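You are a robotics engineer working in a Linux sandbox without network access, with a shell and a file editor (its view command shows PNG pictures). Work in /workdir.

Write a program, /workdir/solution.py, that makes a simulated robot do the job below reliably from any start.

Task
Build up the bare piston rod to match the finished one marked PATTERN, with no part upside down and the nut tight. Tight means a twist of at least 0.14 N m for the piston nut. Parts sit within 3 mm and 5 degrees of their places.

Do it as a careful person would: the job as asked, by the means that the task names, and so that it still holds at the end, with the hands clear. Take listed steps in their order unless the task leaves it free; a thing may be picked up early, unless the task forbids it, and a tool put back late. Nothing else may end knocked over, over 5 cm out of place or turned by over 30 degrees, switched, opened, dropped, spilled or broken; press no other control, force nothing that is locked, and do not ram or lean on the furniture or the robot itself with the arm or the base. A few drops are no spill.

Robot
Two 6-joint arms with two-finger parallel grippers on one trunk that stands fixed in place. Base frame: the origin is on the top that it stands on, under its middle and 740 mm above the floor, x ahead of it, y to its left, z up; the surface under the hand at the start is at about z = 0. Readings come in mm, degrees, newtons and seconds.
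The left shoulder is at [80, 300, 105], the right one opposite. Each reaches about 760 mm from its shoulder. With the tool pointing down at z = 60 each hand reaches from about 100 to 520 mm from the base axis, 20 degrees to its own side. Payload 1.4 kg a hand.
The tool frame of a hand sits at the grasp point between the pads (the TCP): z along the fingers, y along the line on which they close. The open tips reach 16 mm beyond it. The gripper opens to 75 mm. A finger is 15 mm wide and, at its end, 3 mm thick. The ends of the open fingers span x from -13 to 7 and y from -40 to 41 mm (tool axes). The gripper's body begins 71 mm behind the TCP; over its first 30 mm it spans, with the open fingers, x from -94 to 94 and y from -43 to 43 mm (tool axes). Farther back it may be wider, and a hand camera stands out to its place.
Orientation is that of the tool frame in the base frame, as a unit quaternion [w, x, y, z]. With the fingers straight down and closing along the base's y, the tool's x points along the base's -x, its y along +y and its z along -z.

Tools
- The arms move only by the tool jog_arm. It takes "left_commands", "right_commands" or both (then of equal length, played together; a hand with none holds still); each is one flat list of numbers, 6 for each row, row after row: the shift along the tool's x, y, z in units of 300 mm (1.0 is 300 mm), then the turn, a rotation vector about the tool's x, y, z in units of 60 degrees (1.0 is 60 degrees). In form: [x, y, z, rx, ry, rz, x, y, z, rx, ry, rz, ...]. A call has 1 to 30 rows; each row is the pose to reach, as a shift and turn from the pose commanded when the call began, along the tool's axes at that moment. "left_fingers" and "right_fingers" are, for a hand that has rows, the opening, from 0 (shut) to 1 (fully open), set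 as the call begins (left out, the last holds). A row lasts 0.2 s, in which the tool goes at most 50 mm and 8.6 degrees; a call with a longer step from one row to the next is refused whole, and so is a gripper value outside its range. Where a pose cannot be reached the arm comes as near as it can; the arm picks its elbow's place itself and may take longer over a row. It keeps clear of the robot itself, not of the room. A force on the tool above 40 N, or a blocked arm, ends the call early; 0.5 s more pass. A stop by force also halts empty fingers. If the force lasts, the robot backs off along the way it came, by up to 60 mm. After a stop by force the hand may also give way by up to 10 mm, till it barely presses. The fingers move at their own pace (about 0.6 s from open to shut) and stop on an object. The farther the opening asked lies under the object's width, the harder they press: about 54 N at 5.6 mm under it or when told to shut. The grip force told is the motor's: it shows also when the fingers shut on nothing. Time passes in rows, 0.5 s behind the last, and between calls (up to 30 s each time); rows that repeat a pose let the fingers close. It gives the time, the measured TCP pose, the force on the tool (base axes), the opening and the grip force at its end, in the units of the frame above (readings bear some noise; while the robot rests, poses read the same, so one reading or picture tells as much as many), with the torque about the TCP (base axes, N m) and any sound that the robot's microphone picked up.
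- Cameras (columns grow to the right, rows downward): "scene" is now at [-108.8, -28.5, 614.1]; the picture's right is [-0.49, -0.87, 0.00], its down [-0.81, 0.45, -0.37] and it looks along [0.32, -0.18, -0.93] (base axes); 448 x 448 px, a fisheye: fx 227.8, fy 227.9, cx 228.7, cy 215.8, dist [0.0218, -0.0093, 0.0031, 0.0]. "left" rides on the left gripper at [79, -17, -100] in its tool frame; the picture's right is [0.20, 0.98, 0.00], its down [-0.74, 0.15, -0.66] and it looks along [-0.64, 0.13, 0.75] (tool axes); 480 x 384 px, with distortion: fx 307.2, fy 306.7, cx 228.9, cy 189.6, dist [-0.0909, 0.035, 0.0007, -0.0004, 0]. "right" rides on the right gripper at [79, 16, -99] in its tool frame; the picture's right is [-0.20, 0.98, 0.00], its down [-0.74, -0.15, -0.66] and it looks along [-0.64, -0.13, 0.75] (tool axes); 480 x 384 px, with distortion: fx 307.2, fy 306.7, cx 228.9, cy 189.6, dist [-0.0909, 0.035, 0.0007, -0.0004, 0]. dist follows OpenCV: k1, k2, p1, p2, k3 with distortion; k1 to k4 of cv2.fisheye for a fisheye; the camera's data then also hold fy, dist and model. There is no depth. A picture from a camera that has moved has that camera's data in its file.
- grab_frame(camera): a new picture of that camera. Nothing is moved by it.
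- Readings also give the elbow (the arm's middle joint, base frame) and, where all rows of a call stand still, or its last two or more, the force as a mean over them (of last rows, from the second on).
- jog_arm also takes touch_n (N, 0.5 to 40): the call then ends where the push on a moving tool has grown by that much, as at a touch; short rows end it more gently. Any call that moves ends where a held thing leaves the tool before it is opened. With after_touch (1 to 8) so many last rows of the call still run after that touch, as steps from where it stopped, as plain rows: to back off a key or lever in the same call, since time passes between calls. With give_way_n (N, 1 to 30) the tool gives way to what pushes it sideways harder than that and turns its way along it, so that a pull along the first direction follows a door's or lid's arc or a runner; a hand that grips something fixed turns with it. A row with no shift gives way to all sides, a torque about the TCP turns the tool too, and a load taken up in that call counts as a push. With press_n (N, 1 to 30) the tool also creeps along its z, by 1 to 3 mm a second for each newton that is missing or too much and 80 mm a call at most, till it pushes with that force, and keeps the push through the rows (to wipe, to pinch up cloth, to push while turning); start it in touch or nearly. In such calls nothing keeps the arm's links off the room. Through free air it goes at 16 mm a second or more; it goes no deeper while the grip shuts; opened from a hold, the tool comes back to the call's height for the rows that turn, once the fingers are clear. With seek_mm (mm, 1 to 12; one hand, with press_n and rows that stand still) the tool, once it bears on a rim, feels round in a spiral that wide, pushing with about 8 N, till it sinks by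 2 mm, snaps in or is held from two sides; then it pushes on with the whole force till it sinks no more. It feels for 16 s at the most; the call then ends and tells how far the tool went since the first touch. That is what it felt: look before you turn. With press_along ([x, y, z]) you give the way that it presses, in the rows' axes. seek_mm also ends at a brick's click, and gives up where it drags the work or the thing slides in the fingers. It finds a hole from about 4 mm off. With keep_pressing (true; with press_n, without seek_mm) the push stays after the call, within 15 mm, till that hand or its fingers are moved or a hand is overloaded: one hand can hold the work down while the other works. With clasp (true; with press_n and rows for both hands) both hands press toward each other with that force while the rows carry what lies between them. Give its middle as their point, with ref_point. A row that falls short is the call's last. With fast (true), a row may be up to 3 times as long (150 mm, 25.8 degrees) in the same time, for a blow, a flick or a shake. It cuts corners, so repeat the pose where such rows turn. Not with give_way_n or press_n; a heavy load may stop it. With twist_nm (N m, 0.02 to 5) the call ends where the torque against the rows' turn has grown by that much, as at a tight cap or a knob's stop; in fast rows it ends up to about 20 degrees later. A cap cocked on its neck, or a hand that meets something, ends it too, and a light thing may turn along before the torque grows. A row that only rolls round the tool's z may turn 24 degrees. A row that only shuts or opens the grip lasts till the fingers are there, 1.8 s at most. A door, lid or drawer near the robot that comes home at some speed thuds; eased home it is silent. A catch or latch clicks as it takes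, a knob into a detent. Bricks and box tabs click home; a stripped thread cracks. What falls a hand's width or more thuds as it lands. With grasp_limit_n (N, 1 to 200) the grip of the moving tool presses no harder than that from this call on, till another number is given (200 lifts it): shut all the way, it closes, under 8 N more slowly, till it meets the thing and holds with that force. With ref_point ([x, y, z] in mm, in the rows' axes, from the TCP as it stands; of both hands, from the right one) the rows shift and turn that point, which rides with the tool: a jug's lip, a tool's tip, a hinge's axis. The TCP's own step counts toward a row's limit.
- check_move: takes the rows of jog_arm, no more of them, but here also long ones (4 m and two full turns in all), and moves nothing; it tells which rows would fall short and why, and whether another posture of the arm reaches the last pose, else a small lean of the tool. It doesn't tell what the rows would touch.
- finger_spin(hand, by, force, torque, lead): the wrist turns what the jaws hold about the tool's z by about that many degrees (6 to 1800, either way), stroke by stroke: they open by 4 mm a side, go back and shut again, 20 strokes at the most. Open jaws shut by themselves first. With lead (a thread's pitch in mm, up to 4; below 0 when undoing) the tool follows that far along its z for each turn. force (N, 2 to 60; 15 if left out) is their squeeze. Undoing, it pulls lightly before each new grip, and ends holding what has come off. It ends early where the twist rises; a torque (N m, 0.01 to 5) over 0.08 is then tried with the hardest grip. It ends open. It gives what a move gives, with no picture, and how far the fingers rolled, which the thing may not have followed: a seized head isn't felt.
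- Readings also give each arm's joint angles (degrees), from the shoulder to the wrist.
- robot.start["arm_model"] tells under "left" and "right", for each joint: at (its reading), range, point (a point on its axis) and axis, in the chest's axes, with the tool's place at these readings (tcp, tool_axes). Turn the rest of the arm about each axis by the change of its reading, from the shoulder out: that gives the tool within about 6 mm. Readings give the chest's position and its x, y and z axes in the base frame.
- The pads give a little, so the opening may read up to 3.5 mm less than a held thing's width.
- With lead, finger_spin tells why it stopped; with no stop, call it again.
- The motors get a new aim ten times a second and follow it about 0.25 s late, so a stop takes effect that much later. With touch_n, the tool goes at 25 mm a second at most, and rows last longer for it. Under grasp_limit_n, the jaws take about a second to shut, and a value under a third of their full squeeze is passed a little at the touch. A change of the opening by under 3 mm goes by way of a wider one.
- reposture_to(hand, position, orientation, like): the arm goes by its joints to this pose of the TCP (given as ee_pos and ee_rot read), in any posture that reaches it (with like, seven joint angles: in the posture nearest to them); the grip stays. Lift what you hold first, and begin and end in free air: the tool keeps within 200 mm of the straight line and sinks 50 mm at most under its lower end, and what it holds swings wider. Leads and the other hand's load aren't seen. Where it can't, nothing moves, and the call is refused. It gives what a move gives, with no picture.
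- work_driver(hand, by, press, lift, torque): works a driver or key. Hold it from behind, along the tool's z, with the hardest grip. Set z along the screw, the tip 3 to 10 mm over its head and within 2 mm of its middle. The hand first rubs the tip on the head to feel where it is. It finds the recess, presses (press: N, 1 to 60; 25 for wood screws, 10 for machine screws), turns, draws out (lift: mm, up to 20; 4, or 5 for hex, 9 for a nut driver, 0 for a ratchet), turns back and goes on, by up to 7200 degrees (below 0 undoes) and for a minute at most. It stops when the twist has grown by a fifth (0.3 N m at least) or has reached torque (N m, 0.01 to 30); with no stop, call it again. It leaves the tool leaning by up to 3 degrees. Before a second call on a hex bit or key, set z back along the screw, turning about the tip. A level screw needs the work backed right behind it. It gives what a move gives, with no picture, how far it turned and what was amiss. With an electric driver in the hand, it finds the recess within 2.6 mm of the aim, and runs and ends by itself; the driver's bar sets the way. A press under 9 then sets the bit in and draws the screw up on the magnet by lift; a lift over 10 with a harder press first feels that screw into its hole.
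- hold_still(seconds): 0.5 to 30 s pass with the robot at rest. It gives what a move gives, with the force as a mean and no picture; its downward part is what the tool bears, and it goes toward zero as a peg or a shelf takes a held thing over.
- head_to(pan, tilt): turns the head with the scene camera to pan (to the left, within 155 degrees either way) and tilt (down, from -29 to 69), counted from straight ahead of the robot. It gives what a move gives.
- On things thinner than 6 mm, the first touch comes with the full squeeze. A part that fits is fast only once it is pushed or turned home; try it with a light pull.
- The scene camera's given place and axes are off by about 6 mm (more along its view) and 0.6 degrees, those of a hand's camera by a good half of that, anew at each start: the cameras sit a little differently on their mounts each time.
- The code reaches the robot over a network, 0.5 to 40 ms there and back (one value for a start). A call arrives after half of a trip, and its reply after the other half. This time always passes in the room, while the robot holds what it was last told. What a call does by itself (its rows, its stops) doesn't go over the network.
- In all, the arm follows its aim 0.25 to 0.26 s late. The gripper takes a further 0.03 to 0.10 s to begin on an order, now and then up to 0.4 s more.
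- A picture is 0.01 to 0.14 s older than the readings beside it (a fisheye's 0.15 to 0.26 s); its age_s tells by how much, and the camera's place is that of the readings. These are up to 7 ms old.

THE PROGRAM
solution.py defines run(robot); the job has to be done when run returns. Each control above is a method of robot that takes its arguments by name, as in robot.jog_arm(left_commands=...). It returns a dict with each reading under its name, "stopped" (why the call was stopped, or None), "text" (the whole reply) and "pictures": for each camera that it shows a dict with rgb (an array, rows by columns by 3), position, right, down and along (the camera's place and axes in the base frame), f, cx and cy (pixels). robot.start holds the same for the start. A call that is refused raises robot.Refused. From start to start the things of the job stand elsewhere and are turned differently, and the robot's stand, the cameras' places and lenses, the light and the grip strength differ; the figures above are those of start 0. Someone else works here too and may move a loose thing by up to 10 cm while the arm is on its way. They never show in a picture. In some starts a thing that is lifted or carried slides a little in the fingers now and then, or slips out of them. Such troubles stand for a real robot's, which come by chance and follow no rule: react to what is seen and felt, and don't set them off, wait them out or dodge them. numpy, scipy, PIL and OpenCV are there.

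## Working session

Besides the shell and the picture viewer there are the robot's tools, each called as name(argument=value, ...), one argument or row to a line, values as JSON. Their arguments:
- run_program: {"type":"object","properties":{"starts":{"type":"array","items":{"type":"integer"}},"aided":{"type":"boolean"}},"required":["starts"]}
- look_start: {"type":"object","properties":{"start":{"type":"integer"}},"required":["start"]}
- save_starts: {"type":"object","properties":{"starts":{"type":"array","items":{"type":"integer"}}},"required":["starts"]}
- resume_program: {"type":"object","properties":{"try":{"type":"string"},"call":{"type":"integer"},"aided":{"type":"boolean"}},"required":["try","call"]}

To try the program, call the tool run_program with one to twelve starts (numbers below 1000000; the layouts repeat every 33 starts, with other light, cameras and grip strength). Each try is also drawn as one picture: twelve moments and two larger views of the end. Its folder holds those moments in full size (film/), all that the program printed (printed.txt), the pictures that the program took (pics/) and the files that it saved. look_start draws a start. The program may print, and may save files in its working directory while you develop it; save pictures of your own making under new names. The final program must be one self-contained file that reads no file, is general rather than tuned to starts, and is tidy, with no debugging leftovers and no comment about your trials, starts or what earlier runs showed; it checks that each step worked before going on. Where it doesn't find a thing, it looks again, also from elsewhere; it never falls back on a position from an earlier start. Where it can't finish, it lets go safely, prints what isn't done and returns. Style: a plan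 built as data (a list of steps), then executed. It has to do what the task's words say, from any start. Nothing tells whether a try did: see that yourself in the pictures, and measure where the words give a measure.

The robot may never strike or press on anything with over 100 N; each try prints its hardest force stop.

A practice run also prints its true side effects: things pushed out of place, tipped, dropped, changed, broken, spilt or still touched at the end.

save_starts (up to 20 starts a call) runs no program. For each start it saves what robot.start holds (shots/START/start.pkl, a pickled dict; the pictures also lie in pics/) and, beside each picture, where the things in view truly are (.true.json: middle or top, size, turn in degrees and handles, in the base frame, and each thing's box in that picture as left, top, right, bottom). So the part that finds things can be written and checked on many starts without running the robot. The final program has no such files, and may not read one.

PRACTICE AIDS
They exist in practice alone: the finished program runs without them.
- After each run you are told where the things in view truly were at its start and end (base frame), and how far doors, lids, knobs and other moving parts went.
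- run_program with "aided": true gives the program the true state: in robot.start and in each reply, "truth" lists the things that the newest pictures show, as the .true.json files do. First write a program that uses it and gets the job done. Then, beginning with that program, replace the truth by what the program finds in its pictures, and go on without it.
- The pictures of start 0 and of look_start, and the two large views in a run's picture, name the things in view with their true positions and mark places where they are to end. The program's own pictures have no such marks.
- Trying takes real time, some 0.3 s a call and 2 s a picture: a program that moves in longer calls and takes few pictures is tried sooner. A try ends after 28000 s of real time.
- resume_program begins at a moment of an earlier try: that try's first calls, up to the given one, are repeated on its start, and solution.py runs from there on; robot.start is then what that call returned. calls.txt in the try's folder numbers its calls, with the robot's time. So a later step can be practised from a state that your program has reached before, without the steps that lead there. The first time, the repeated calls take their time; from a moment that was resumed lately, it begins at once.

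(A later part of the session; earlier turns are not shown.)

```bash
cd /workdir; sed -n 620,1150p solution.py
```

```text
    fits += [refit(view, part, fit.pose) for fit in sorted(fits, key=lambda fit: -fit.support)[:3]]
    fits = [fit for fit in fits if fit.seen > 0.8 and fit.quality > 0.45 and allowed(fit.pose[:3, 3])
            and max(closure(view, part.shape, fit.pose), paleness(view, part, fit.pose)) > 0.3]
    return max(fits, key=lambda fit: fit.support).pose if fits else None


# ---------------------------------------------------------------- kinematics

UPPER_ARM, FOREARM, WRIST, ELBOW_BEND = 264.0, 252.2, 74.0, 13.77
WRIST_TO_TCP = (44.0, 0.0, 166.4)
FINGER_TIP = 16.0
FULL_OPENING = 75.0
FINGER_HULL = np.array([(1, 0, 18), (-6, 0, 18), (1, 3, 18), (-6, 3, 18), (5, 25, -52), (7, 25, -64), (7, 0, -60),
                        (-95, 0, -70), (-95, 15, -70)], float)
RACK_HULL = np.array(list(itertools.product((-100, 9), (-65, 65), (-70, -85))), float)
BASE_RANGE, LEAST_ELBOW, LEAST_REACH = (-80.0, 95.0), 30.0, 50.0
UPPER_BALLS, LINK_BALLS, BULKY_BALLS = 5, 16, 60
SOFTNESS = np.array([0, 0.02, 0.02, 0.2, 0.42, 1.07])


def link_frames(sign, q):
    """Upper arm, forearm, wrist and tool for joint angles (..., 6); sign is 1 on the left."""
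    q = np.moveaxis(np.asarray(q, float), -1, 0)
    upper = shift(60, 300 * sign, 105) @ turn("z", -sign * q[0]) @ shift(x=20) @ turn("y", q[1])
    fore = upper @ shift(z=UPPER_ARM) @ turn("y", q[2] - ELBOW_BEND)
    wrist = fore @ shift(z=FOREARM) @ turn("y", q[3] + ELBOW_BEND) @ shift(z=WRIST)
    tool = wrist @ turn("x", -sign * (q[4] - 90)) @ turn("z", -sign * q[5]) @ shift(*WRIST_TO_TCP)
    return upper, fore, wrist, tool


def joint_angles(sign, T):
    """The inverse of link_frames' tool pose; NaN where it is too far."""
    w = T[..., :3, 3] - T[..., :3, :3] @ WRIST_TO_TCP - [60, 300 * sign, 105]
    base = np.arctan2(w[..., 1], w[..., 0])
    R = turn("z", -np.degrees(base)) @ T
    lean = (np.arctan2(R[..., 0, 2], R[..., 2, 2]) + 0.8) % (2 * np.pi) - 0.8
    out = np.hypot(w[..., 0], w[..., 1]) - 20 - WRIST * np.sin(lean)
    high = w[..., 2] - WRIST * np.cos(lean)
    cos = (out ** 2 + high ** 2 - UPPER_ARM ** 2 - FOREARM ** 2) / (2 * UPPER_ARM * FOREARM)
    bend = np.arccos(np.where(np.abs(cos) < 1, cos, np.nan))
    shoulder = np.arctan2(out, high) - np.arctan2(FOREARM * np.sin(bend), UPPER_ARM + FOREARM * np.cos(bend))
    q = np.stack([-sign * base, shoulder, bend, lean - shoulder - bend,
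                  sign * np.arcsin(np.clip(R[..., 1, 2], -1, 1)), -sign * np.arctan2(R[..., 1, 0], R[..., 1, 1])], -1)
    return np.degrees(q) + [0, 0, ELBOW_BEND, -ELBOW_BEND, 90, 0]


def wrist_reach(q):
    """How far the wrist stands out from the axis of the first joint."""
    slopes = np.radians(np.cumsum(q[..., 1:4], -1) - [0, ELBOW_BEND, 0])
    return 20 + np.sin(slopes) @ [UPPER_ARM, FOREARM, WRIST]


def sag(sign, q):
    """The degrees by which the hand's weight bends each joint."""
    heights = (link_frames(sign, q[..., None, :] + np.eye(7, 6))[3] @ [-26, -2 * sign, -94, 1])[..., 2]
    return SOFTNESS * (heights[..., 6:] - heights[..., :6])


def hand_balls(sign, gap):
    """Balls (x, y, z, radius) that cover a hand, in its tool frame; those of the fingers' ends come last."""
    balls = [(x, y, -77, 14) for x in (-7, -27, -47, -67, -87) for y in (-44, -22, 0, 22, 44)]
    balls += [(-44, 0, z, 32) for z in (-105, -140, -175)] + [(-90, 0, -97, 16)]
    balls += [(x, -sign * x / 5, -124 + x / 10, 9) for x in (0, 20, 40, 60)] + [(83, -17 * sign, -111, 21)]
    finger = [(-64, 8, -52, 11), (-44, 7, -40, 11), (-26, 8, -40, 12), (-6, 9, -42, 13), (-22, 4, -20, 10),
              (-5, 5, -22, 11), (-6, 3, -6, 9), (-2, 2, 4, 6), (0, 1, 12, 4)]
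    return np.array(balls + [(x, s * (gap / 2 + y), z, r) for x, y, z, r in finger for s in (-1, 1)], float)


def arm_balls(sign, q, gap, load=()):
    """Centres (..., n, 3) and radii of the balls on an arm; those of the upper arm first, those of the hand last."""
    upper = [(0, 0, z, 40) for z in (50, 100, 150, 200)] + [(0, 0, UPPER_ARM, 58)]
    fore = [(x, 0, z, 38) for x in (-53, 0) for z in (60, 110, 160)] + [(x, 0, 205, 38) for x in (-35, 0)] + [(0, 0, FOREARM, 42)]
    wrist = [(-72, 0, 5, 42), (-30, 0, -35, 36)]
    hand = np.vstack([hand_balls(sign, gap), np.reshape(load, (-1, 4))])
    groups = [np.array(g, float) for g in (upper, fore, wrist, hand)]
    centres = [g[:, :3] @ np.swapaxes(T[..., :3, :3], -1, -2) + T[..., None, :3, 3]
               for g, T in zip(groups, link_frames(sign, q))]
    return np.concatenate(centres, -2), np.concatenate([g[:, 3] for g in groups])


# ------------------------------------------------------------ room and motion

MM_PER_DEGREE = np.array([6.5, 6.5, 5.0, 4.0, 3.0, 2.0])
ROW_UNITS = np.array([300, 300, 300, 60, 60, 60])
TRANSIT_MARGIN = 28.0


def block(pose, x=0.0, half=(0, 0), radius=0.0, z=(0, 0)):
    """An upright obstacle: a rectangle, `x` ahead of `pose`, widened by `radius`."""
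    return [*apply(pose, [x, 0, 0])[:2], np.radians(heading(pose)), *half, radius, *z]


ARM_BASES = [base for y in (300, -300) for base in (block(shift(60, y), half=(39, 111), z=(0, 62)),
                                                    block(shift(54, y), radius=63, z=(0, 138)))]


def distances(blocks, centres, radii):
    """From each ball (..., n) to each block (last axis)."""
    x, y, yaw, hx, hy, radius, z0, z1 = np.transpose(blocks)
    dx, dy, z = centres[..., :1] - x, centres[..., 1:2] - y, centres[..., 2:]
    u, v = np.abs(dx * np.cos(yaw) + dy * np.sin(yaw)) - hx, np.abs(dy * np.cos(yaw) - dx * np.sin(yaw)) - hy
    flat = np.hypot(u.clip(0), v.clip(0)) + np.maximum(u, v).clip(None, 0) - radius
    high = np.maximum(z0 - z, z - z1)
    return np.hypot(flat.clip(0), high.clip(0)) + np.maximum(flat, high).clip(None, 0) - radii[:, None]


def ball_gap(centres, radii, others, other_radii):
    apart = np.sqrt(np.maximum((centres ** 2).sum(-1)[..., None] + (others ** 2).sum(-1)[..., None, :]
                               - 2 * centres @ np.swapaxes(others, -1, -2), 0))
    return (apart - radii[:, None] - other_radii).min((-1, -2))


class Room:
    """What is known of the table: the two stands, the loose parts and those on the rod."""

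    def __init__(self, stand, pattern):
        self.stand, self.pattern = stand, pattern
        self.loose, self.last_seen = {}, {}
        self.seated = []
        self.maybe_on_rod = None

    def blocks(self, without=()):
        """The obstacles; "clutter" is the layer over the table in which an unseen part may lie."""
        stand, pattern, post = self.stand, self.pattern, np.eye(4)
        found = [block(stand, half=(40, 50), z=(0, 10)), block(stand, half=(24, 20), z=(0, 44)),
                 block(pattern, -6, (46, 52), z=(0, 36)), block(pattern, radius=27, z=(0, 90)),
                 block(pattern, radius=23, z=(0, 169)), block(pattern, radius=13, z=(0, 197)),
                 block(pattern, 455, (300, 900), z=(0, 80)), block(pattern, 540, (300, 900), z=(0, 260)),
                 block(post, radius=45, z=(0, 720)), block(post, half=(30, 30), z=(0, 45)), block(post, radius=50, z=(0, 14))]
        if "table" not in without:
            found.append(block(post, half=(2000, 2000), z=(-500, 0 if "clutter" in without else 36)))
        if "rod" not in without:
            found += [block(stand, radius=10, z=(0, SHOULDER)), block(stand, radius=7, z=(0, ROD_TOP))]
            found += [block(stand, radius=p.radius, z=(p.seat - p.height / 2, p.seat + p.height / 2)) for p in self.seated]
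        return np.array(found + ARM_BASES + [p.block(pose) for p, pose in self.loose.items() if p not in without])

    def free_around(self, points, without=()):
        """The distance from points to the nearest thing on the table."""
        return distances(self.blocks(("table", *without)), np.reshape(points, (-1, 3)), np.zeros(1)).min(1)

    def in_sight(self, eyes, targets, without=()):
        """Whether the lines from eyes to targets are free, but for things that stand at the target."""
        eyes, targets = np.broadcast_arrays(np.atleast_2d(eyes), targets)
        blocks = self.blocks(("table", *without))
        room = distances(blocks, np.linspace(eyes, 0.1 * eyes + 0.9 * targets, 30), np.zeros(1)).min(0)
        return np.all((room > 8) | (np.linalg.norm(blocks[:, :2] - targets[:, None, :2], axis=2) < 10), 1)

    def forget(self, part):
        if part in self.loose:
            self.last_seen[part] = self.loose.pop(part)[:3, 3]


class Arm:
    """One arm: what its readings truly mean, where it can go, and how it gets there."""

    def __init__(self, rig, side):
        self.rig, self.side = rig, side
        self.sign = 1 if side == "left" else -1
        self.limits = np.delete(rig.robot.start["arm_model"][side]["range"], 2, 0).T
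        self.limits[:, 0], self.limits[0, 2] = BASE_RANGE, LEAST_ELBOW
        self.given_mount = inv(self.read_pose) @ View(rig.robot.start["pictures"][side]).given_pose
        self.mount, self.offsets = self.given_mount, np.zeros(6)
        self.rest = shift(230, self.sign * 420, 250) @ aim(self.sign * 35, 35)
        self.part, self.held, self.stance = None, np.eye(4), np.eye(4)
        self.shunned = []

    def reading(self, name):
        return self.rig.state[f"{self.side}_{name}"]

    @property
    def other(self):
        return self.rig.arms[SIDES[1 - SIDES.index(self.side)]]

    @property
    def gap(self):
        return self.reading("finger_gap")

    @property
    def read_pose(self):
        T = shift(*self.reading("ee_pos"))
        T[:3, :3] = Rotation.from_quat(np.roll(self.reading("ee_rot"), -1)).as_matrix()
        return T

    @property
    def read_joints(self):
        return np.delete(self.reading("joint angles"), 2)

    @property
    def joints(self):
        return self.read_joints + self.offsets + sag(self.sign, self.read_joints)

    @property
    def pose(self):
        return self.tool_at(self.joints) @ inv(self.tool_at(self.read_joints)) @ self.read_pose

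    @property
    def load(self):
        """The held part's balls in the tool frame."""
        if self.part is None:
            return ()
        balls = self.part.balls()
        return np.c_[apply(self.held, balls[:, :3]), balls[:, 3]]

    def tool_at(self, q):
        return link_frames(self.sign, q)[3]

    def joints_for(self, poses):
        return joint_angles(self.sign, poses)

    def slack(self, q):
        """Degrees left before a joint stop or a posture that was not reached; negative where out of reach."""
        least = np.minimum(q - self.offsets - self.limits[0], self.limits[1] + self.offsets - q).min(-1)
        least = np.minimum(least, (wrist_reach(q) - LEAST_REACH) / 4)
        for posture in self.shunned:
            least = np.minimum(least, 3 * (np.linalg.norm(q - posture, axis=-1) - 12))
        return np.nan_to_num(least, nan=-90)

    def clearance(self, q, gap=None, without=(), loaded=True, other=None):
        """The least distance between this arm, at joint angles (n, 6), and anything else."""
        q, gap = np.nan_to_num(q), self.gap if gap is None else gap
        centres, radii = arm_balls(self.sign, q, gap, self.load if loaded else ())
        as_read, sizes = arm_balls(self.sign, q - self.offsets, gap)    # the robot keeps off its bases by its readings
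        least = distances(self.rig.room.blocks(without), centres[:, UPPER_BALLS:], radii[UPPER_BALLS:]).min((1, 2))
        least = np.minimum(least, distances(ARM_BASES, as_read[:, LINK_BALLS:], sizes[LINK_BALLS:]).min((1, 2)) - 2)
        least = np.minimum(least, (centres[..., 2] - radii)[:, UPPER_BALLS:BULKY_BALLS].min(1))
        least = np.minimum(least, ball_gap(centres[:, LINK_BALLS:], radii[LINK_BALLS:], centres[:, :4], radii[:4]) + 5)
        if "other arm" not in without:
            arm = self.other
            balls = arm_balls(arm.sign, arm.joints, arm.gap, arm.load) if other is None else arm_balls(arm.sign, other, 75)
            least = np.minimum(least, ball_gap(centres, radii, *balls))
        return least

    def comfort(self, ways, gap, without=()):
        """Rates ways (n, steps, 4, 4) by their joint slack and clearance, the other arm resting; negative: no go."""
        q = self.joints_for(ways)
        slack = np.where(np.abs(np.diff(q, axis=1)).max((1, 2), initial=0) < 100, self.slack(q).min(1), -90)
        rating = np.minimum(slack - 1.5, 0)
        free = np.flatnonzero(slack > 1.5)
        if len(free):
            room = self.clearance(q[free].reshape(-1, 6), gap, without, False, self.joints_for_rest_of_other())
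            room = room.reshape(len(free), -1).min(1) - 3
            rating[free] = np.where(room > 0, 2 / (1 / np.minimum(slack[free] - 1.5, 15) + 1 / room.clip(1e-6, 20)), room)
        return rating

    def joints_for_rest_of_other(self):
        return self.other.joints_for(self.other.rest)

    def route(self, goal):
        """Joint angles to pass on the way to `goal`: the shortest way that keeps well clear."""
        start, rng = self.joints, self.rig.rng
        floor = min(*self.clearance(np.array([start, goal])), 12.0) - 2
        for count in (130, 260, 400):
            along = rng.random((4 * count, 1)).clip(0.25, 0.75) * 2 - 0.5
            scatter = rng.normal(size=(4 * count, 6)) * rng.uniform(10, 1.3 * count, (4 * count, 1)) / MM_PER_DEGREE
            nodes = start + along * (goal - start) + scatter
            nodes = nodes[self.slack(nodes) > 3]
            room = self.clearance(nodes)
            nodes = nodes[room > floor + 4][np.argsort(-np.minimum(room[room > floor + 4], TRANSIT_MARGIN), kind="stable")]
            way = self.way_through(np.vstack([start, goal, rng.permutation(nodes[:2 * count])[:count]]), floor)
            if way is not None:
                return way
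        raise NoWay(f"the {self.side} arm finds no clear way")

    def way_through(self, nodes, floor):
        """The cheapest way from the first node to the second; legs are tested only when they come in question."""
        lengths = np.linalg.norm((nodes[:, None] - nodes) * MM_PER_DEGREE, axis=2)
        costs, tested, best = lengths + 40, set(), (1e6, None)
        for _ in range(250):
            total, before = dijkstra(costs, indices=0, return_predecessors=True)
            if total[1] * 1.05 > best[0]:
                break
            way = [1]
            while way[0] != 0:
                way.insert(0, before[way[0]])
            for i, j in set(zip(way, way[1:])) - tested:
                leg = np.linspace(nodes[i], nodes[j], 3 + int(lengths[i, j] / 14))
                room = self.clearance(leg)
                pinch = np.mean((1 - room / TRANSIT_MARGIN).clip(0) ** 2)
                barred = room.min() < floor or wrist_reach(leg).min() < min(*wrist_reach(leg[[0, -1]]), LEAST_REACH)
                costs[i, j] = costs[j, i] = costs[i, j] + 12 * pinch * lengths[i, j] + 1e7 * barred
                tested |= {(i, j), (j, i)}
            best = min(best, (costs[way[:-1], way[1:]].sum(), nodes[way[1:]]), key=lambda option: option[0])
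        return best[1]

    def jog(self, poses, **options):
        """Run through true poses, one for each row; gives the reason if the robot stopped early."""
        q = self.joints_for(np.asarray(poses))
        if np.isnan(q).any():
            raise Trouble(f"the {self.side} hand cannot reach that far")
        read = self.tool_at(q - self.offsets - sag(self.sign, q - self.offsets))
        while len(read):
            read = np.concatenate([line_of(self.read_pose, read[0], 16), read[1:]])
            if self.send(to_vector(inv(self.read_pose) @ read[:30]) / ROW_UNITS, **options):
                break
            read = read[30:]
        return self.rig.state["stopped"]

    def send(self, rows, **options):
        return self.rig.call("jog_arm", **{f"{self.side}_commands": np.ravel(rows).tolist()}, **options)["stopped"]

    def glide(self, pose, step=8.0):
        """Go to a pose in a straight line."""
        stopped = self.jog(line_of(self.pose, pose, step))
        if stopped:
            raise Trouble(f"the {self.side} arm was stopped: {stopped}")

    def settle(self, pose, within=0.8, tries=5):
        """Go to a pose and take out what the soft joints leave over."""
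        for _ in range(tries):
            self.glide(pose)
            if self.miss(pose) < within or np.linalg.norm(self.reading("force")) > 15:
                break
        self.expect(pose, 4)

    def miss(self, pose):
        return np.linalg.norm(to_vector(inv(pose) @ self.pose).reshape(2, 3), axis=1).max()

    def expect(self, pose, within):
        if self.miss(pose) > within:
            self.shunned = self.shunned[-2:] + [self.joints_for(pose)]
            raise Trouble(f"the {self.side} hand fell short by {self.miss(pose):.0f} mm")

    def press_down(self, force, **options):
        """Press straight down, then ease off so that the arm does not spring."""
        down = (-self.pose[2, :3]).tolist()
        self.send(np.zeros((5, 6)), press_n=force, press_along=down, **options)
        self.send(np.zeros((8, 6)), press_n=1, press_along=down)

    def withdraw(self):
        """Leave a tight place by the straight way that gains the most room."""
        pose, best = self.pose, (self.clearance(self.joints[None])[0], None)
        if best[0] > 15:
            return
        for direction in unit([UP, UP - pose[:3, 2], -pose[:3, 2]]):
            way = shift(*np.outer(direction, np.arange(0, 181, 6))) @ pose
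            q = self.joints_for(way)
            room = np.minimum(self.clearance(q), TRANSIT_MARGIN)
            room[np.maximum.accumulate((room < np.maximum.accumulate(room) - 4) | (self.slack(q) < -1))] = -99
            if room.max() > best[0] + 4:
                best = room.max(), way[room.argmax()]
        if best[1] is not None:
            self.glide(best[1], 6)

    def travel(self, pose, fingers=None):
        """Go to a pose by a clear way."""
        goal = self.joints_for(pose)
        if self.slack(goal) < 0:
            raise NoWay(f"the {self.side} hand cannot reach that pose")
        if fingers is not None and abs(fingers - self.gap) > 3:
            self.set_fingers(fingers)
        pace = 42.0 if self.part is None else 30.0
        way, here = [], self.joints
        for there in self.route(goal):
            fine = self.tool_at(np.linspace(here, there, 21))
            steps = to_vector(inv(fine[:-1]) @ fine[1:])
            size = 20 * max(np.linalg.norm(steps[:, :3], axis=1).max() / pace, np.linalg.norm(steps[:, 3:], axis=1).max() / 7)
            speeds = np.ones(int(size) + 2)
            speeds[[0, -1]] = 0.5
            way += [here + (there - here) * share for share in np.cumsum(speeds) / speeds.sum()]
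            here = there
        stopped = self.jog(self.tool_at(np.array(way)))
        if stopped:
            raise Trouble(f"the {self.side} arm was stopped on its way: {stopped}")
        self.expect(pose, 25)

    def park(self):
        if np.abs(to_vector(inv(self.rest) @ self.pose)).max() > 20:
            self.travel(self.rest)

    def set_fingers(self, opening, squeeze=200):
        self.send(np.zeros((1, 6)), grasp_limit_n=squeeze, **{f"{self.side}_fingers": float(opening / FULL_OPENING)})

    def look(self):
        view = View(self.rig.picture(self.side), self.pose @ self.mount)
        hand = Shape(1)
        for body in [FINGER_HULL * [1, s, 1] + [0, s * self.gap / 2, 0] for s in (-1, 1)] + [RACK_HULL]:
            view.cover(body, self.pose, 7)
            hand.hull(body)
        view.screens.append((hand, self.pose))
        self.rig.eyes.append(view.pose[:3, 3])
        return view

    def viewpoints(self, target, distance, elevation, without=()):
        """Poses, with their joint angles, from which the camera sees the target within these ranges."""
        rng, n = self.rig.rng, 3000
        poses = aim(rng.uniform(-180, 180, n), rng.uniform(-45, 60, n)) @ turn("z", rng.uniform(-25, 25, n))
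        cameras = poses @ self.mount
        sight = unit(cameras[:, :3, 2] - 0.25 * cameras[:, :3, 1])
        eyes = target - sight * rng.uniform(*distance, (n, 1))
        poses[:, :3, 3] = eyes - cameras[:, :3, 3]
        q = self.joints_for(poses)
        steep = np.degrees(np.arcsin(-sight[:, 2]))
        good = np.flatnonzero((self.slack(q) > 5) & (steep > elevation[0]) & (steep < elevation[1]))[:400]
        if len(good):
            good = good[(self.clearance(q[good], FULL_OPENING, other=self.joints_for_rest_of_other()) > 35)
                        & self.rig.room.in_sight(eyes[good], target, without)]
        return poses[good], q[good]


class Rig:
    """The robot with its latest readings."""

    def __init__(self, robot):
        self.robot, self.state = robot, robot.start
        self.arms = {side: Arm(self, side) for side in SIDES}
        self.rng = np.random.default_rng(0)
        self.room = self.calibration = None
        self.eyes = []

    def call(self, control, **arguments):
        try:
            self.state = getattr(self.robot, control)(**arguments)
        except self.robot.Refused as refusal:
            raise Trouble(f"the robot refused a move: {refusal}") from refusal
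        return self.state

    def holder(self, part):
        return next((arm for arm in self.arms.values() if arm.part is part), None)

    def picture(self, camera):
        return self.robot.grab_frame(camera=camera)["pictures"][camera]


# ---------------------------------------------------- calibration and searching

STAND = stand_shape(3)


class Calibration:
    """The stand's place and each arm's joint offsets and camera mount that best explain all sights of the stand."""
    SPREAD = np.r_[20, 20, 3, np.tile([1.5, 0.7, 0.7, 2, 2, 3, 3, 3, 3, 0.4, 0.4, 0.4], 2)]
    FLOOR = np.diag(np.array([0.5, 0.5, 0.5, 0.1, 0.1, 0.1]) ** 2)

    def __init__(self, rig):
        self.rig, self.rough = rig, rig.room.stand
        self.values = np.zeros(len(self.SPREAD))
        self.sights = {arm: [] for arm in rig.arms.values()}

    def unpack(self, values):
        stand = self.rough @ shift(*values[:2]) @ turn("z", values[2])
        return stand, [(arm, own[:6], arm.given_mount @ to_pose(own[6:]))
                       for arm, own in zip(self.sights, values[3:].reshape(2, 12))]

    def misfit(self, values):
        stand, arms = self.unpack(values)
        terms = [values / self.SPREAD]
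        for arm, offsets, mount in arms:
            if self.sights[arm]:
                q, rounding, seen, weight = map(np.array, zip(*self.sights[arm]))
                off = to_vector(inv(arm.tool_at(q + offsets) @ rounding @ mount @ seen) @ stand)
                terms.append((weight @ off[..., None]).ravel())
        return np.concatenate(terms)

    def add(self, arm, view, fit):
        self.sights[arm].append((arm.joints - arm.offsets, inv(arm.tool_at(arm.read_joints)) @ arm.read_pose,
                                 inv(view.pose) @ fit.pose, np.linalg.cholesky(inv(fit.covariance + self.FLOOR)).T))
        self.values = least_squares(self.misfit, self.values, loss="soft_l1", f_scale=3).x
        self.rig.room.stand, arms = self.unpack(self.values)
        for arm, offsets, mount in arms:
            arm.offsets, arm.mount = offsets, mount


def look_over_table(rig, pan=0.0):
    if abs(rig.state["head pan, tilt"][0] - pan) + abs(rig.state["head pan, tilt"][1] - 62) > 2:
        rig.call("head_to", pan=pan, tilt=62)
    return View(rig.picture("scene"))


def find_the_stands(rig):
    for pan in (0, -30, 30):
        view = look_over_table(rig, pan)
        try:
            stand, pattern = find_stands(view)
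        except Trouble:
            continue
        stand = fit_edges([view], stand_shape(4), stand, (10, 10, 0.1, 0.1, 0.1, 6), (2, 1.5, 1.5)).pose
        rig.room = Room(shift(*stand[:2, 3]) @ turn("z", heading(stand)), pattern)
        rig.calibration = Calibration(rig)
        return
    raise Trouble("the rod and the PATTERN are not both in view")


def calibrate(rig, side, count=7):
    """Look at the stand from postures that differ as much as they can."""
    arm = rig.arms[side]
    arm.other.park()
    sights = rig.calibration.sights[arm]
    poses, joints = arm.viewpoints(rig.room.stand[:3, 3] + 70 * UP, (200, 300), (25, 90))
    apart = 1000 - np.linalg.norm(joints - arm.joints, axis=1)
    for _ in range(min(2 * count, len(poses))):
        choice = apart.argmax()
        apart = np.minimum(apart, np.linalg.norm((joints - joints[choice]) * [1, 1, 1, 1, 1, 0.5], axis=1))
        try:
            arm.travel(poses[choice], FULL_OPENING)
        except NoWay:
            continue
        view = arm.look()
        start = search(view, STAND, rig.room.stand, 55, (-6, -3, 0, 3, 6), (-15, 0, 15))
        fit = fit_edges([view], STAND, start, (30, 30, 30, 8, 8, 8), (5, 4, 3, 2, 1.5, 1.5))
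        if fit.quality > 0.55:
            rig.calibration.add(arm, view, fit)
        if len(sights) >= count:
            return
    raise Trouble(f"the {arm.side} camera does not see the stand well")


def view_of(rig, target, distance, elevation, without=()):
    """A free hand's picture of a point, from about this elevation and from a new side; None if no hand gets there."""
    options = []
    for arm in rig.arms.values():
        if arm.part is None:
            poses, joints = arm.viewpoints(target, distance, (0.6 * elevation, 1.5 * elevation), without)
            eyes = (poses @ arm.mount)[:, :3, 3]
            steep = np.degrees(np.arcsin(unit(eyes - target)[:, 2]))
            costs = np.linalg.norm((joints - arm.joints) * MM_PER_DEGREE, axis=1) + 12 * abs(steep - elevation) - arm.sign * target[1]
            costs += sum(6 * (100 - np.linalg.norm(eyes - eye, axis=1)).clip(0) for eye in rig.eyes[-3:])
            options += [(costs[i], arm, poses[i]) for i in np.argsort(costs)[:2]]
    for _, arm, pose in sorted(options, key=lambda option: option[0]):
        try:
            arm.other.park()
            arm.travel(pose, FULL_OPENING)
        except NoWay:
            continue
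        return arm.look()
    return None


def well_seen(room, view, points, radius, without=()):
    """Whether things of this radius at these places on the table would show whole, near and from above."""
    points, eye = np.reshape(points, (-1, 3)), view.pose[:3, 3]
    around = points[:, None] + np.c_[polygon(radius, 8), np.zeros(8)]
```

```bash
cd /workdir; sed -n 1150,1500p solution.py
```

```text
    around = points[:, None] + np.c_[polygon(radius, 8), np.zeros(8)]
    return ((np.linalg.norm(eye - points, axis=1) < 340) & (unit(eye - points)[:, 2] > 0.6)
            & view.shows(view.project(around)).all(1) & room.in_sight(eye, points, without))


def notice(rig, view, wanted=()):
    """Note the loose parts that a hand's picture shows, and forget those that have gone; wanted ones may lie on their side."""
    def may_lie_at(point):
        if part in room.loose and np.linalg.norm(point - room.loose[part][:3, 3]) < 30:
            return True
        return (room.free_around(point * [1, 1, 0], (part,))[0] > part.height / 3
                and well_seen(room, view, point, 0.7 * part.radius, (part,))[0])

    room, rated, found = rig.room, [], {}
    for score, part, top in sightings(view):
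        if score > 0.6 and part not in room.seated and well_seen(room, view, top, 1, PARTS)[0]:
            fit = standing(view, part, top)
            rated.append((score * fit.quality * (fit.seen > 0.8), part, fit.pose))
    for merit, part, pose in sorted(rated, key=lambda rating: -rating[0]):
        if merit > 0.36 and part not in found and all(np.linalg.norm((pose - other)[:2, 3]) > 20 for other in found.values()):
            found[part] = pose
    for part, pose in room.loose.items():
        if part not in found and view.shows(view.project(pose[:3, 3])):
            fit = refit(view, part, pose)
            if fit.quality > (0.48 if on_end(pose) else 0.55) and fit.seen > 0.7:
                found[part] = fit.pose
    room.loose.update(found)
    for part in [part for part in PARTS if part not in found]:
        due = part in room.loose and well_seen(room, view, room.loose[part][:3, 3], part.radius + 8, (part,))[0]
        pose = find_tumbled(view, part, may_lie_at) if due or part in wanted else None
        if pose is not None:
            found[part] = room.loose[part] = pose
        elif due:
            room.forget(part)
    return found


def hints(rig, missing):
    """Places where the head's camera shows something like a missing part, the likeliest first."""
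    for arm in rig.arms.values():
        arm.park()
    view, room = look_over_table(rig), rig.room
    for arm in rig.arms.values():
        centres, radii = arm_balls(arm.sign, arm.joints, arm.gap)
        view.cover_balls(centres, 0.7 * radii)
    places = []
    for score, part, top in sorted(sightings(view), key=lambda s: -s[0] - 0.15 * (s[1] in missing)):
        known = places + [pose[:3, 3] for pose in room.loose.values()]
        if score > 0.5 and room.free_around(top, PARTS)[0] > 0 and all(np.linalg.norm((top - place)[:2]) > 30 for place in known):
            places.append(top)
    return places[:len(missing) + 2]


def find_parts(rig, wanted=PARTS):
    """Look where the head's camera hints, then all over the table in widening circles, till these parts are found."""
    room = rig.room

    def missing():
        return [part for part in wanted if part not in room.loose]

    if not missing():
        return
    unseen = np.array(list(itertools.product(range(40, 601, 40), range(-640, 641, 40), [15.0])))
    unseen = unseen[(room.free_around(unseen) > 10) & (np.hypot(unseen[:, 0] - 60, np.abs(unseen[:, 1]) - 200) < 520)]
    places = hints(rig, missing())
    while missing() and len(unseen):
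        if places:
            place = places.pop(0)
        else:
            nearest = np.linalg.norm(unseen - room.last_seen.get(missing()[0], room.stand[:3, 3]), axis=1).argmin()
            apart = np.linalg.norm(unseen - unseen[nearest], axis=1)
            place, unseen = unseen[apart < 100].mean(0), unseen[apart > 45]
        view = view_of(rig, np.r_[place[:2], 15], (200, 260), 82, PARTS)
        if view:
            notice(rig, view, [part for part in missing() if part in room.last_seen or not places])
            unseen = unseen[~well_seen(room, view, unseen, 35)]
        places = [place for place in places if room.free_around(place)[0] > 0]
    if missing():
        raise Lost("not found: " + ", ".join(part.name for part in missing()))


# ------------------------------------------------------------- handling parts

LIFT = 70.0
AZIMUTHS = np.arange(0.0, 360.0, 6.0)
PAD_CORNERS = np.array([(-13, 0, 16, 1), (7, 0, 16, 1)], float).T


def grip_on(azimuth, pitch, pinch):
    """The tool's pose in a part's frame; `pinch` is how far over its middle and how far along the fingers."""
    return shift(z=pinch[0]) @ aim(azimuth, pitch) @ shift(x=2, z=-pinch[1])


def opening_for(part):
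    return min(2 * part.radius + 18, FULL_OPENING)


def tip_height(poses):
    return (poses @ PAD_CORNERS)[..., 2, :].min(-1)


def raised(poses, heights):
    """Tool poses lifted off the table: straight up, or back along the fingers where the camera hangs under them."""
    ways = np.where(poses[..., 2:3, 0] < 0, poses[..., :3, 2] / poses[..., 2:3, 2], UP)
    return shift(*np.moveaxis(ways * np.asarray(heights)[..., None], -1, 0)) @ poses


def hover_height(part):
    return ROD_TOP + 12 + part.height / 2


def rod_reach(arm, part, grip):
    """How well the hand gets from over the rod's end down to the part's seat, for each turn about the rod."""
    places = shift(z=np.linspace(hover_height(part), part.seat, 4))
    ways = arm.rig.room.stand @ turn("z", AZIMUTHS)[:, None] @ places @ grip
    return arm.comfort(ways, part.width + 10, ("rod", "clutter", part))


def held_for_rod(arm):
    """Whether the rod would pass between the fingers and the camera, with the part right way up, and is in reach so."""
    axis = arm.held[:3, 2]
    return 0.25 < axis[0] < 0.94 and axis[2] < 0 and rod_reach(arm, arm.part, inv(arm.held)).max() > 0


def grasps(part, pose, pitch, pinch):
    """Tool poses that take a part from the table at this pitch to its axis, jaws level and tips clear of the table."""
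    if on_end(pose):
        azimuths = AZIMUTHS[::10] if part.flats else AZIMUTHS
        goals = shift(*pose[:3, 3]) @ grip_on(heading(pose) + azimuths, pitch, pinch)
    else:
        ends = [pose] if part is GLAND else [pose, pose @ turn("x", 180)]
        around = [end @ grip_on(np.arange(0, 360, 2), pitch, pinch) for end in ends]
        goals = np.array([poses[poses[:, 2, 2].argmin()] for poses in around])
    return shift(z=(1.5 + max(part.table_under(pose), 0) - tip_height(goals)).clip(0)) @ goals


@dataclass
class Grasp:
    rating: float
    arm: Arm
    goal: np.ndarray
    pitch: float
    pinch: tuple
    for_rod: bool


def best_grasp(rig, part, pitches, pinch, for_rod=False):
    options = []
    for arm, pitch in itertools.product(rig.arms.values(), pitches):
        goals = grasps(part, rig.room.loose[part], pitch, pinch)
        rating = arm.comfort(raised(goals[:, None], [0, 30, LIFT]), opening_for(part), ("table", part))
        rating *= rig.rng.uniform(0.9, 1, len(rating))
        here = rating.max()
        later = rod_reach(arm, part, grip_on(0, pitch, pinch)).max() if for_rod else here
        options.append(Grasp(min(here, later) + 0.05 * (here + later), arm, goals[rating.argmax()], pitch, pinch, for_rod))
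    return max(options, key=lambda grasp: grasp.rating)


def choose_grasp(rig, part):
    """A grasp that leads on to the rod if there is one, else any."""
    pose = rig.room.loose[part]
    if pose[2, 2] < -0.7:
        return best_grasp(rig, part, (-15, 0, 15, 30), (11, 4))
    direct, other = ((-20, -25, -30, -35), (-30, -15, 0, 15, 30)) if on_end(pose) else ((-50, -57, -64), (-75, -90, -105))
    grasp = best_grasp(rig, part, direct, part.pinch, for_rod=True)
    return grasp if grasp.rating > 2.5 else best_grasp(rig, part, other, part.pinch)


def between_pads(arm, part, held):
    """A part's pose in the tool frame as the shut pads make it; the gap tells whether a nut is held by its corners."""
    lean = np.degrees(np.arctan2(held[0, 2], held[2, 2]))
    return shift(held[0, 3], 0, held[2, 3]) @ turn("y", lean) @ turn("z", 30 * (arm.gap > part.width + 0.7))


def close_on(arm, part, pose):
    """Shut the fingers on a part that lies at this pose."""
    held = inv(arm.pose) @ pose
    if held[2, 2] > 0 and part is not GLAND:
        held = held @ turn("x", 180)
    width = 2 * part.radius if held[2, 2] > 0.5 else part.width
    arm.set_fingers(0)
    if not width - 5 < arm.gap < width + 3.5:
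        raise Trouble(f"the fingers missed the {part.name}")
    arm.part, arm.held = part, between_pads(arm, part, held)


def let_go(arm, opening):
    arm.set_fingers(opening)
    arm.part = None


def measure_held(arm, view):
    """Fit the held part in a picture of its own hand's camera; it may have slid or swung in the fingers."""
    part, held, options = arm.part, between_pads(arm, arm.part, arm.held), []
    if arm.gap < part.width - 5:
        raise Trouble(f"the {part.name} has left the fingers")
    for lean in range(-21, 22, 3):
        pose = arm.pose @ about(held[:3, 3], turn("y", lean)) @ held
        slide = search(view, part.shape, pose, 30, depths=(-8, -4, 0, 4, 8)) - pose
        fit = fit_edges([view], part.shape, shift(*slide[:3, 3]) @ pose, (3, 3, 3, 0.3, 0.3, 0.3), (3, 2, 1.5, 1.5))
        held_so = inv(arm.pose) @ fit.pose
        options.append((fit.support * (0.86 if lean else 1) * (fit.quality > 0.4 and abs(held_so[1, 3]) < 3.5), held_so))
    support, held = max(options, key=lambda option: option[0])
    if support > 0:
        arm.held = held


def pick_up(rig, part):
    """Take a part from the table. It may be moved meanwhile, so it is looked at three times on the way down."""
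    room, grasp = rig.room, choose_grasp(rig, part)
    arm, opening, gone = grasp.arm, opening_for(part), Trouble(f"the {part.name} is not where it was")

    def goal_at(pose):
        goals = grasps(part, pose, grasp.pitch, grasp.pinch)
        misses = np.linalg.norm(to_vector(inv(grasp.goal) @ goals), axis=1)
        if misses.min() > 28 or abs(pose[2, 2] - planned[2, 2]) > 0.5:
            raise gone
        return goals[misses.argmin()]

    def seen_again(pose):
        fit = fit_edges([arm.look()], part.shape, pose, (3, 3, 2, 0.5, 0.5, 5), (6, 4, 3, 2, 1.5))
        if fit.quality < 0.3 or np.linalg.norm((fit.pose - pose)[:2, 3]) > 5:
            raise gone
        return fit.pose

    planned = room.loose[part]
    if grasp.rating <= 0:
        room.forget(part)
        raise Trouble(f"no hand gets at the {part.name}")
    arm.other.park()
    arm.travel(raised(grasp.goal, LIFT), FULL_OPENING)
    pose = notice(rig, arm.look(), [part]).get(part)
    if pose is None:
        room.forget(part)
        raise gone
    goal = goal_at(pose)
    if arm.comfort(raised(goal, [0, 30])[None], opening, ("table", part))[0] < -1.4:
        raise Trouble(f"something is in the way of taking the {part.name}")
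    arm.settle(raised(goal, 2 * pose[2, 3] + 10 - tip_height(goal)), 2)
    arm.set_fingers(opening)
    pose = seen_again(pose)
    arm.settle(goal_at(pose))
    pose = seen_again(pose)
    room.forget(part)
    close_on(arm, part, pose)
    arm.stance = shift(*-pose[:2, 3]) @ arm.pose @ arm.held
    arm.glide(raised(goal, LIFT), 6)
    measure_held(arm, arm.look())


def set_down(arm):
    """Put the held part on a free place of the table, if possible one from where it can be taken for the rod."""
    rig, part, n = arm.rig, arm.part, 600
    places = shift(rig.rng.uniform(150, 430, n), rig.rng.uniform(-330, 330, n)) @ turn("z", rig.rng.uniform(0, 360, n)) @ arm.stance
    rating = arm.comfort(shift(z=[0, 30, LIFT]) @ (places @ inv(arm.held))[:, None], opening_for(part), ("table",))
    rating = np.minimum(rating, rig.room.free_around(places[:, :3, 3]) - part.radius - 35)
    options = []
    for place in places[np.argsort(-rating)[:min(8, np.sum(rating > 0))]]:
        rig.room.loose[part] = place
        grasp = choose_grasp(rig, part)
        options.append((grasp.rating + 100 * grasp.for_rod, place))
        del rig.room.loose[part]
    if not options:
        raise Trouble(f"there is no free place for the {part.name}")
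    place = max(options, key=lambda option: option[0])[1]
    arm.other.park()
    arm.travel(shift(z=LIFT) @ place @ inv(arm.held))
    measure_held(arm, arm.look())
    arm.settle(shift(z=14) @ place @ inv(arm.held), 1.5)
    arm.jog(line_of(arm.pose, shift(z=-2) @ place @ inv(arm.held), 2), touch_n=6)
    let_go(arm, opening_for(part))
    arm.glide(shift(z=LIFT) @ arm.pose)
    rig.room.loose[part] = place


def choose_handover(giver, taker):
    """Where the giver holds the gland out, and the taker's grip on it, fingers crossed."""
    rng, n, best = giver.rig.rng, 6000, (0, None, None)
    places = shift(rng.uniform(130, 430, n), rng.uniform(-220, 220, n), rng.uniform(110, 330, n))
    glands = places @ turn("z", rng.uniform(-180, 180, n)) @ turn("y", rng.uniform(40, 140, n)) @ turn("z", rng.uniform(-180, 180, n))
    giving = glands[:, None] @ inv(giver.held) @ shift(z=[0, -45])
    reached = giver.slack(giver.joints_for(giving)).min(1) > 8
    glands, giving = glands[reached], giving[reached]
    for cross in (90, -90):
        grip = grip_on(heading(inv(giver.held)[:, [1]]) - 90 + cross, -50, (12, 3))
        taking = glands[:, None] @ shift(z=[0, 45]) @ grip
        for i in np.flatnonzero(taker.slack(taker.joints_for(taking)).min(1) > 8)[:150]:
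            ways = [(giver, giver.joints_for(giving[i])), (taker, taker.joints_for(taking[i]))]
            room = min(arm.clearance(q, FULL_OPENING, ("other arm",)).min() for arm, q in ways)
            balls = [arm_balls(arm.sign, q[0], 66) for arm, q in ways]
            apart = [ball_gap(centres[:LINK_BALLS], radii[:LINK_BALLS], *other) for (centres, radii), other in (balls, balls[::-1])]
            rating = min(min(arm.slack(q).min() for arm, q in ways), 20) + min(room, *apart, 40) - glands[i, 2, 3] / 15
            if min(room, *apart) > 20 and rating > best[0]:
                best = rating, giving[i, 0], grip
    if best[1] is None:
        raise Trouble("the hands find no place to meet")
    return best[1:]


def hand_over(giver):
    """Pass the gland to the other hand, which takes it by its other end."""
    taker = giver.other
    taker.park()
    offer, grip = choose_handover(giver, taker)
    giver.travel(offer)
    measure_held(giver, giver.look())
    gland = giver.pose @ giver.held
    taker.travel(gland @ shift(z=45) @ grip, FULL_OPENING)
    for back in (14, 0):
        view = taker.look()
        fit = fit_edges([view], GLAND.shape, search(view, GLAND.shape, gland, 25), (5, 5, 5, 1.5, 1.5, 1.5), (5, 4, 3, 2, 1.5))
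        if fit.quality < 0.3:
            raise Trouble("the gland is not seen in the other hand")
        gland = fit.pose
        taker.settle(gland @ shift(z=back) @ grip)
    close_on(taker, GLAND, gland)
    taker.stance = GLAND.on_end[0]
    let_go(giver, FULL_OPENING)
    giver.glide(giver.pose @ shift(z=-45))
    measure_held(taker, taker.look())


def fetch(rig, part):
    """Get a part into a hand, in a grip that suits the rod; gives that arm."""
    for _ in range(6):
        arm = rig.holder(part)
        if arm is None:
            find_parts(rig, [part])
            pick_up(rig, part)
        elif held_for_rod(arm):
            return arm
        elif part is GLAND and arm.held[2, 2] > 0.5:
            hand_over(arm)
        else:
            set_down(arm)
    raise Trouble(f"no grip on the {part.name} suits the rod")


# ------------------------------------------------------------- work on the rod

THREAD_PITCH = 1.5
NUT_RESTS = 199.0       # height of the nut's middle before its thread takes
NUT_OPENING = 31.0
LIGHT_GRIP = 12.0       # N; lets a part on the rod align itself instead of wedging
TIGHT = 0.4             # N m as read; well over the 0.14 asked, since the joints' friction shows in it


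def sight_rod(room, view, screens=(), reach=16):
    """The stand's pose as this picture shows it: the rod's end and the plate are found first, each by itself."""
    whole, guess = stand_shape(3, room.seated), room.stand
    head = Shape(1).cylinder(5.6, THREAD_FOOT, ROD_TOP, (False, True), chamfer=0.5)
```

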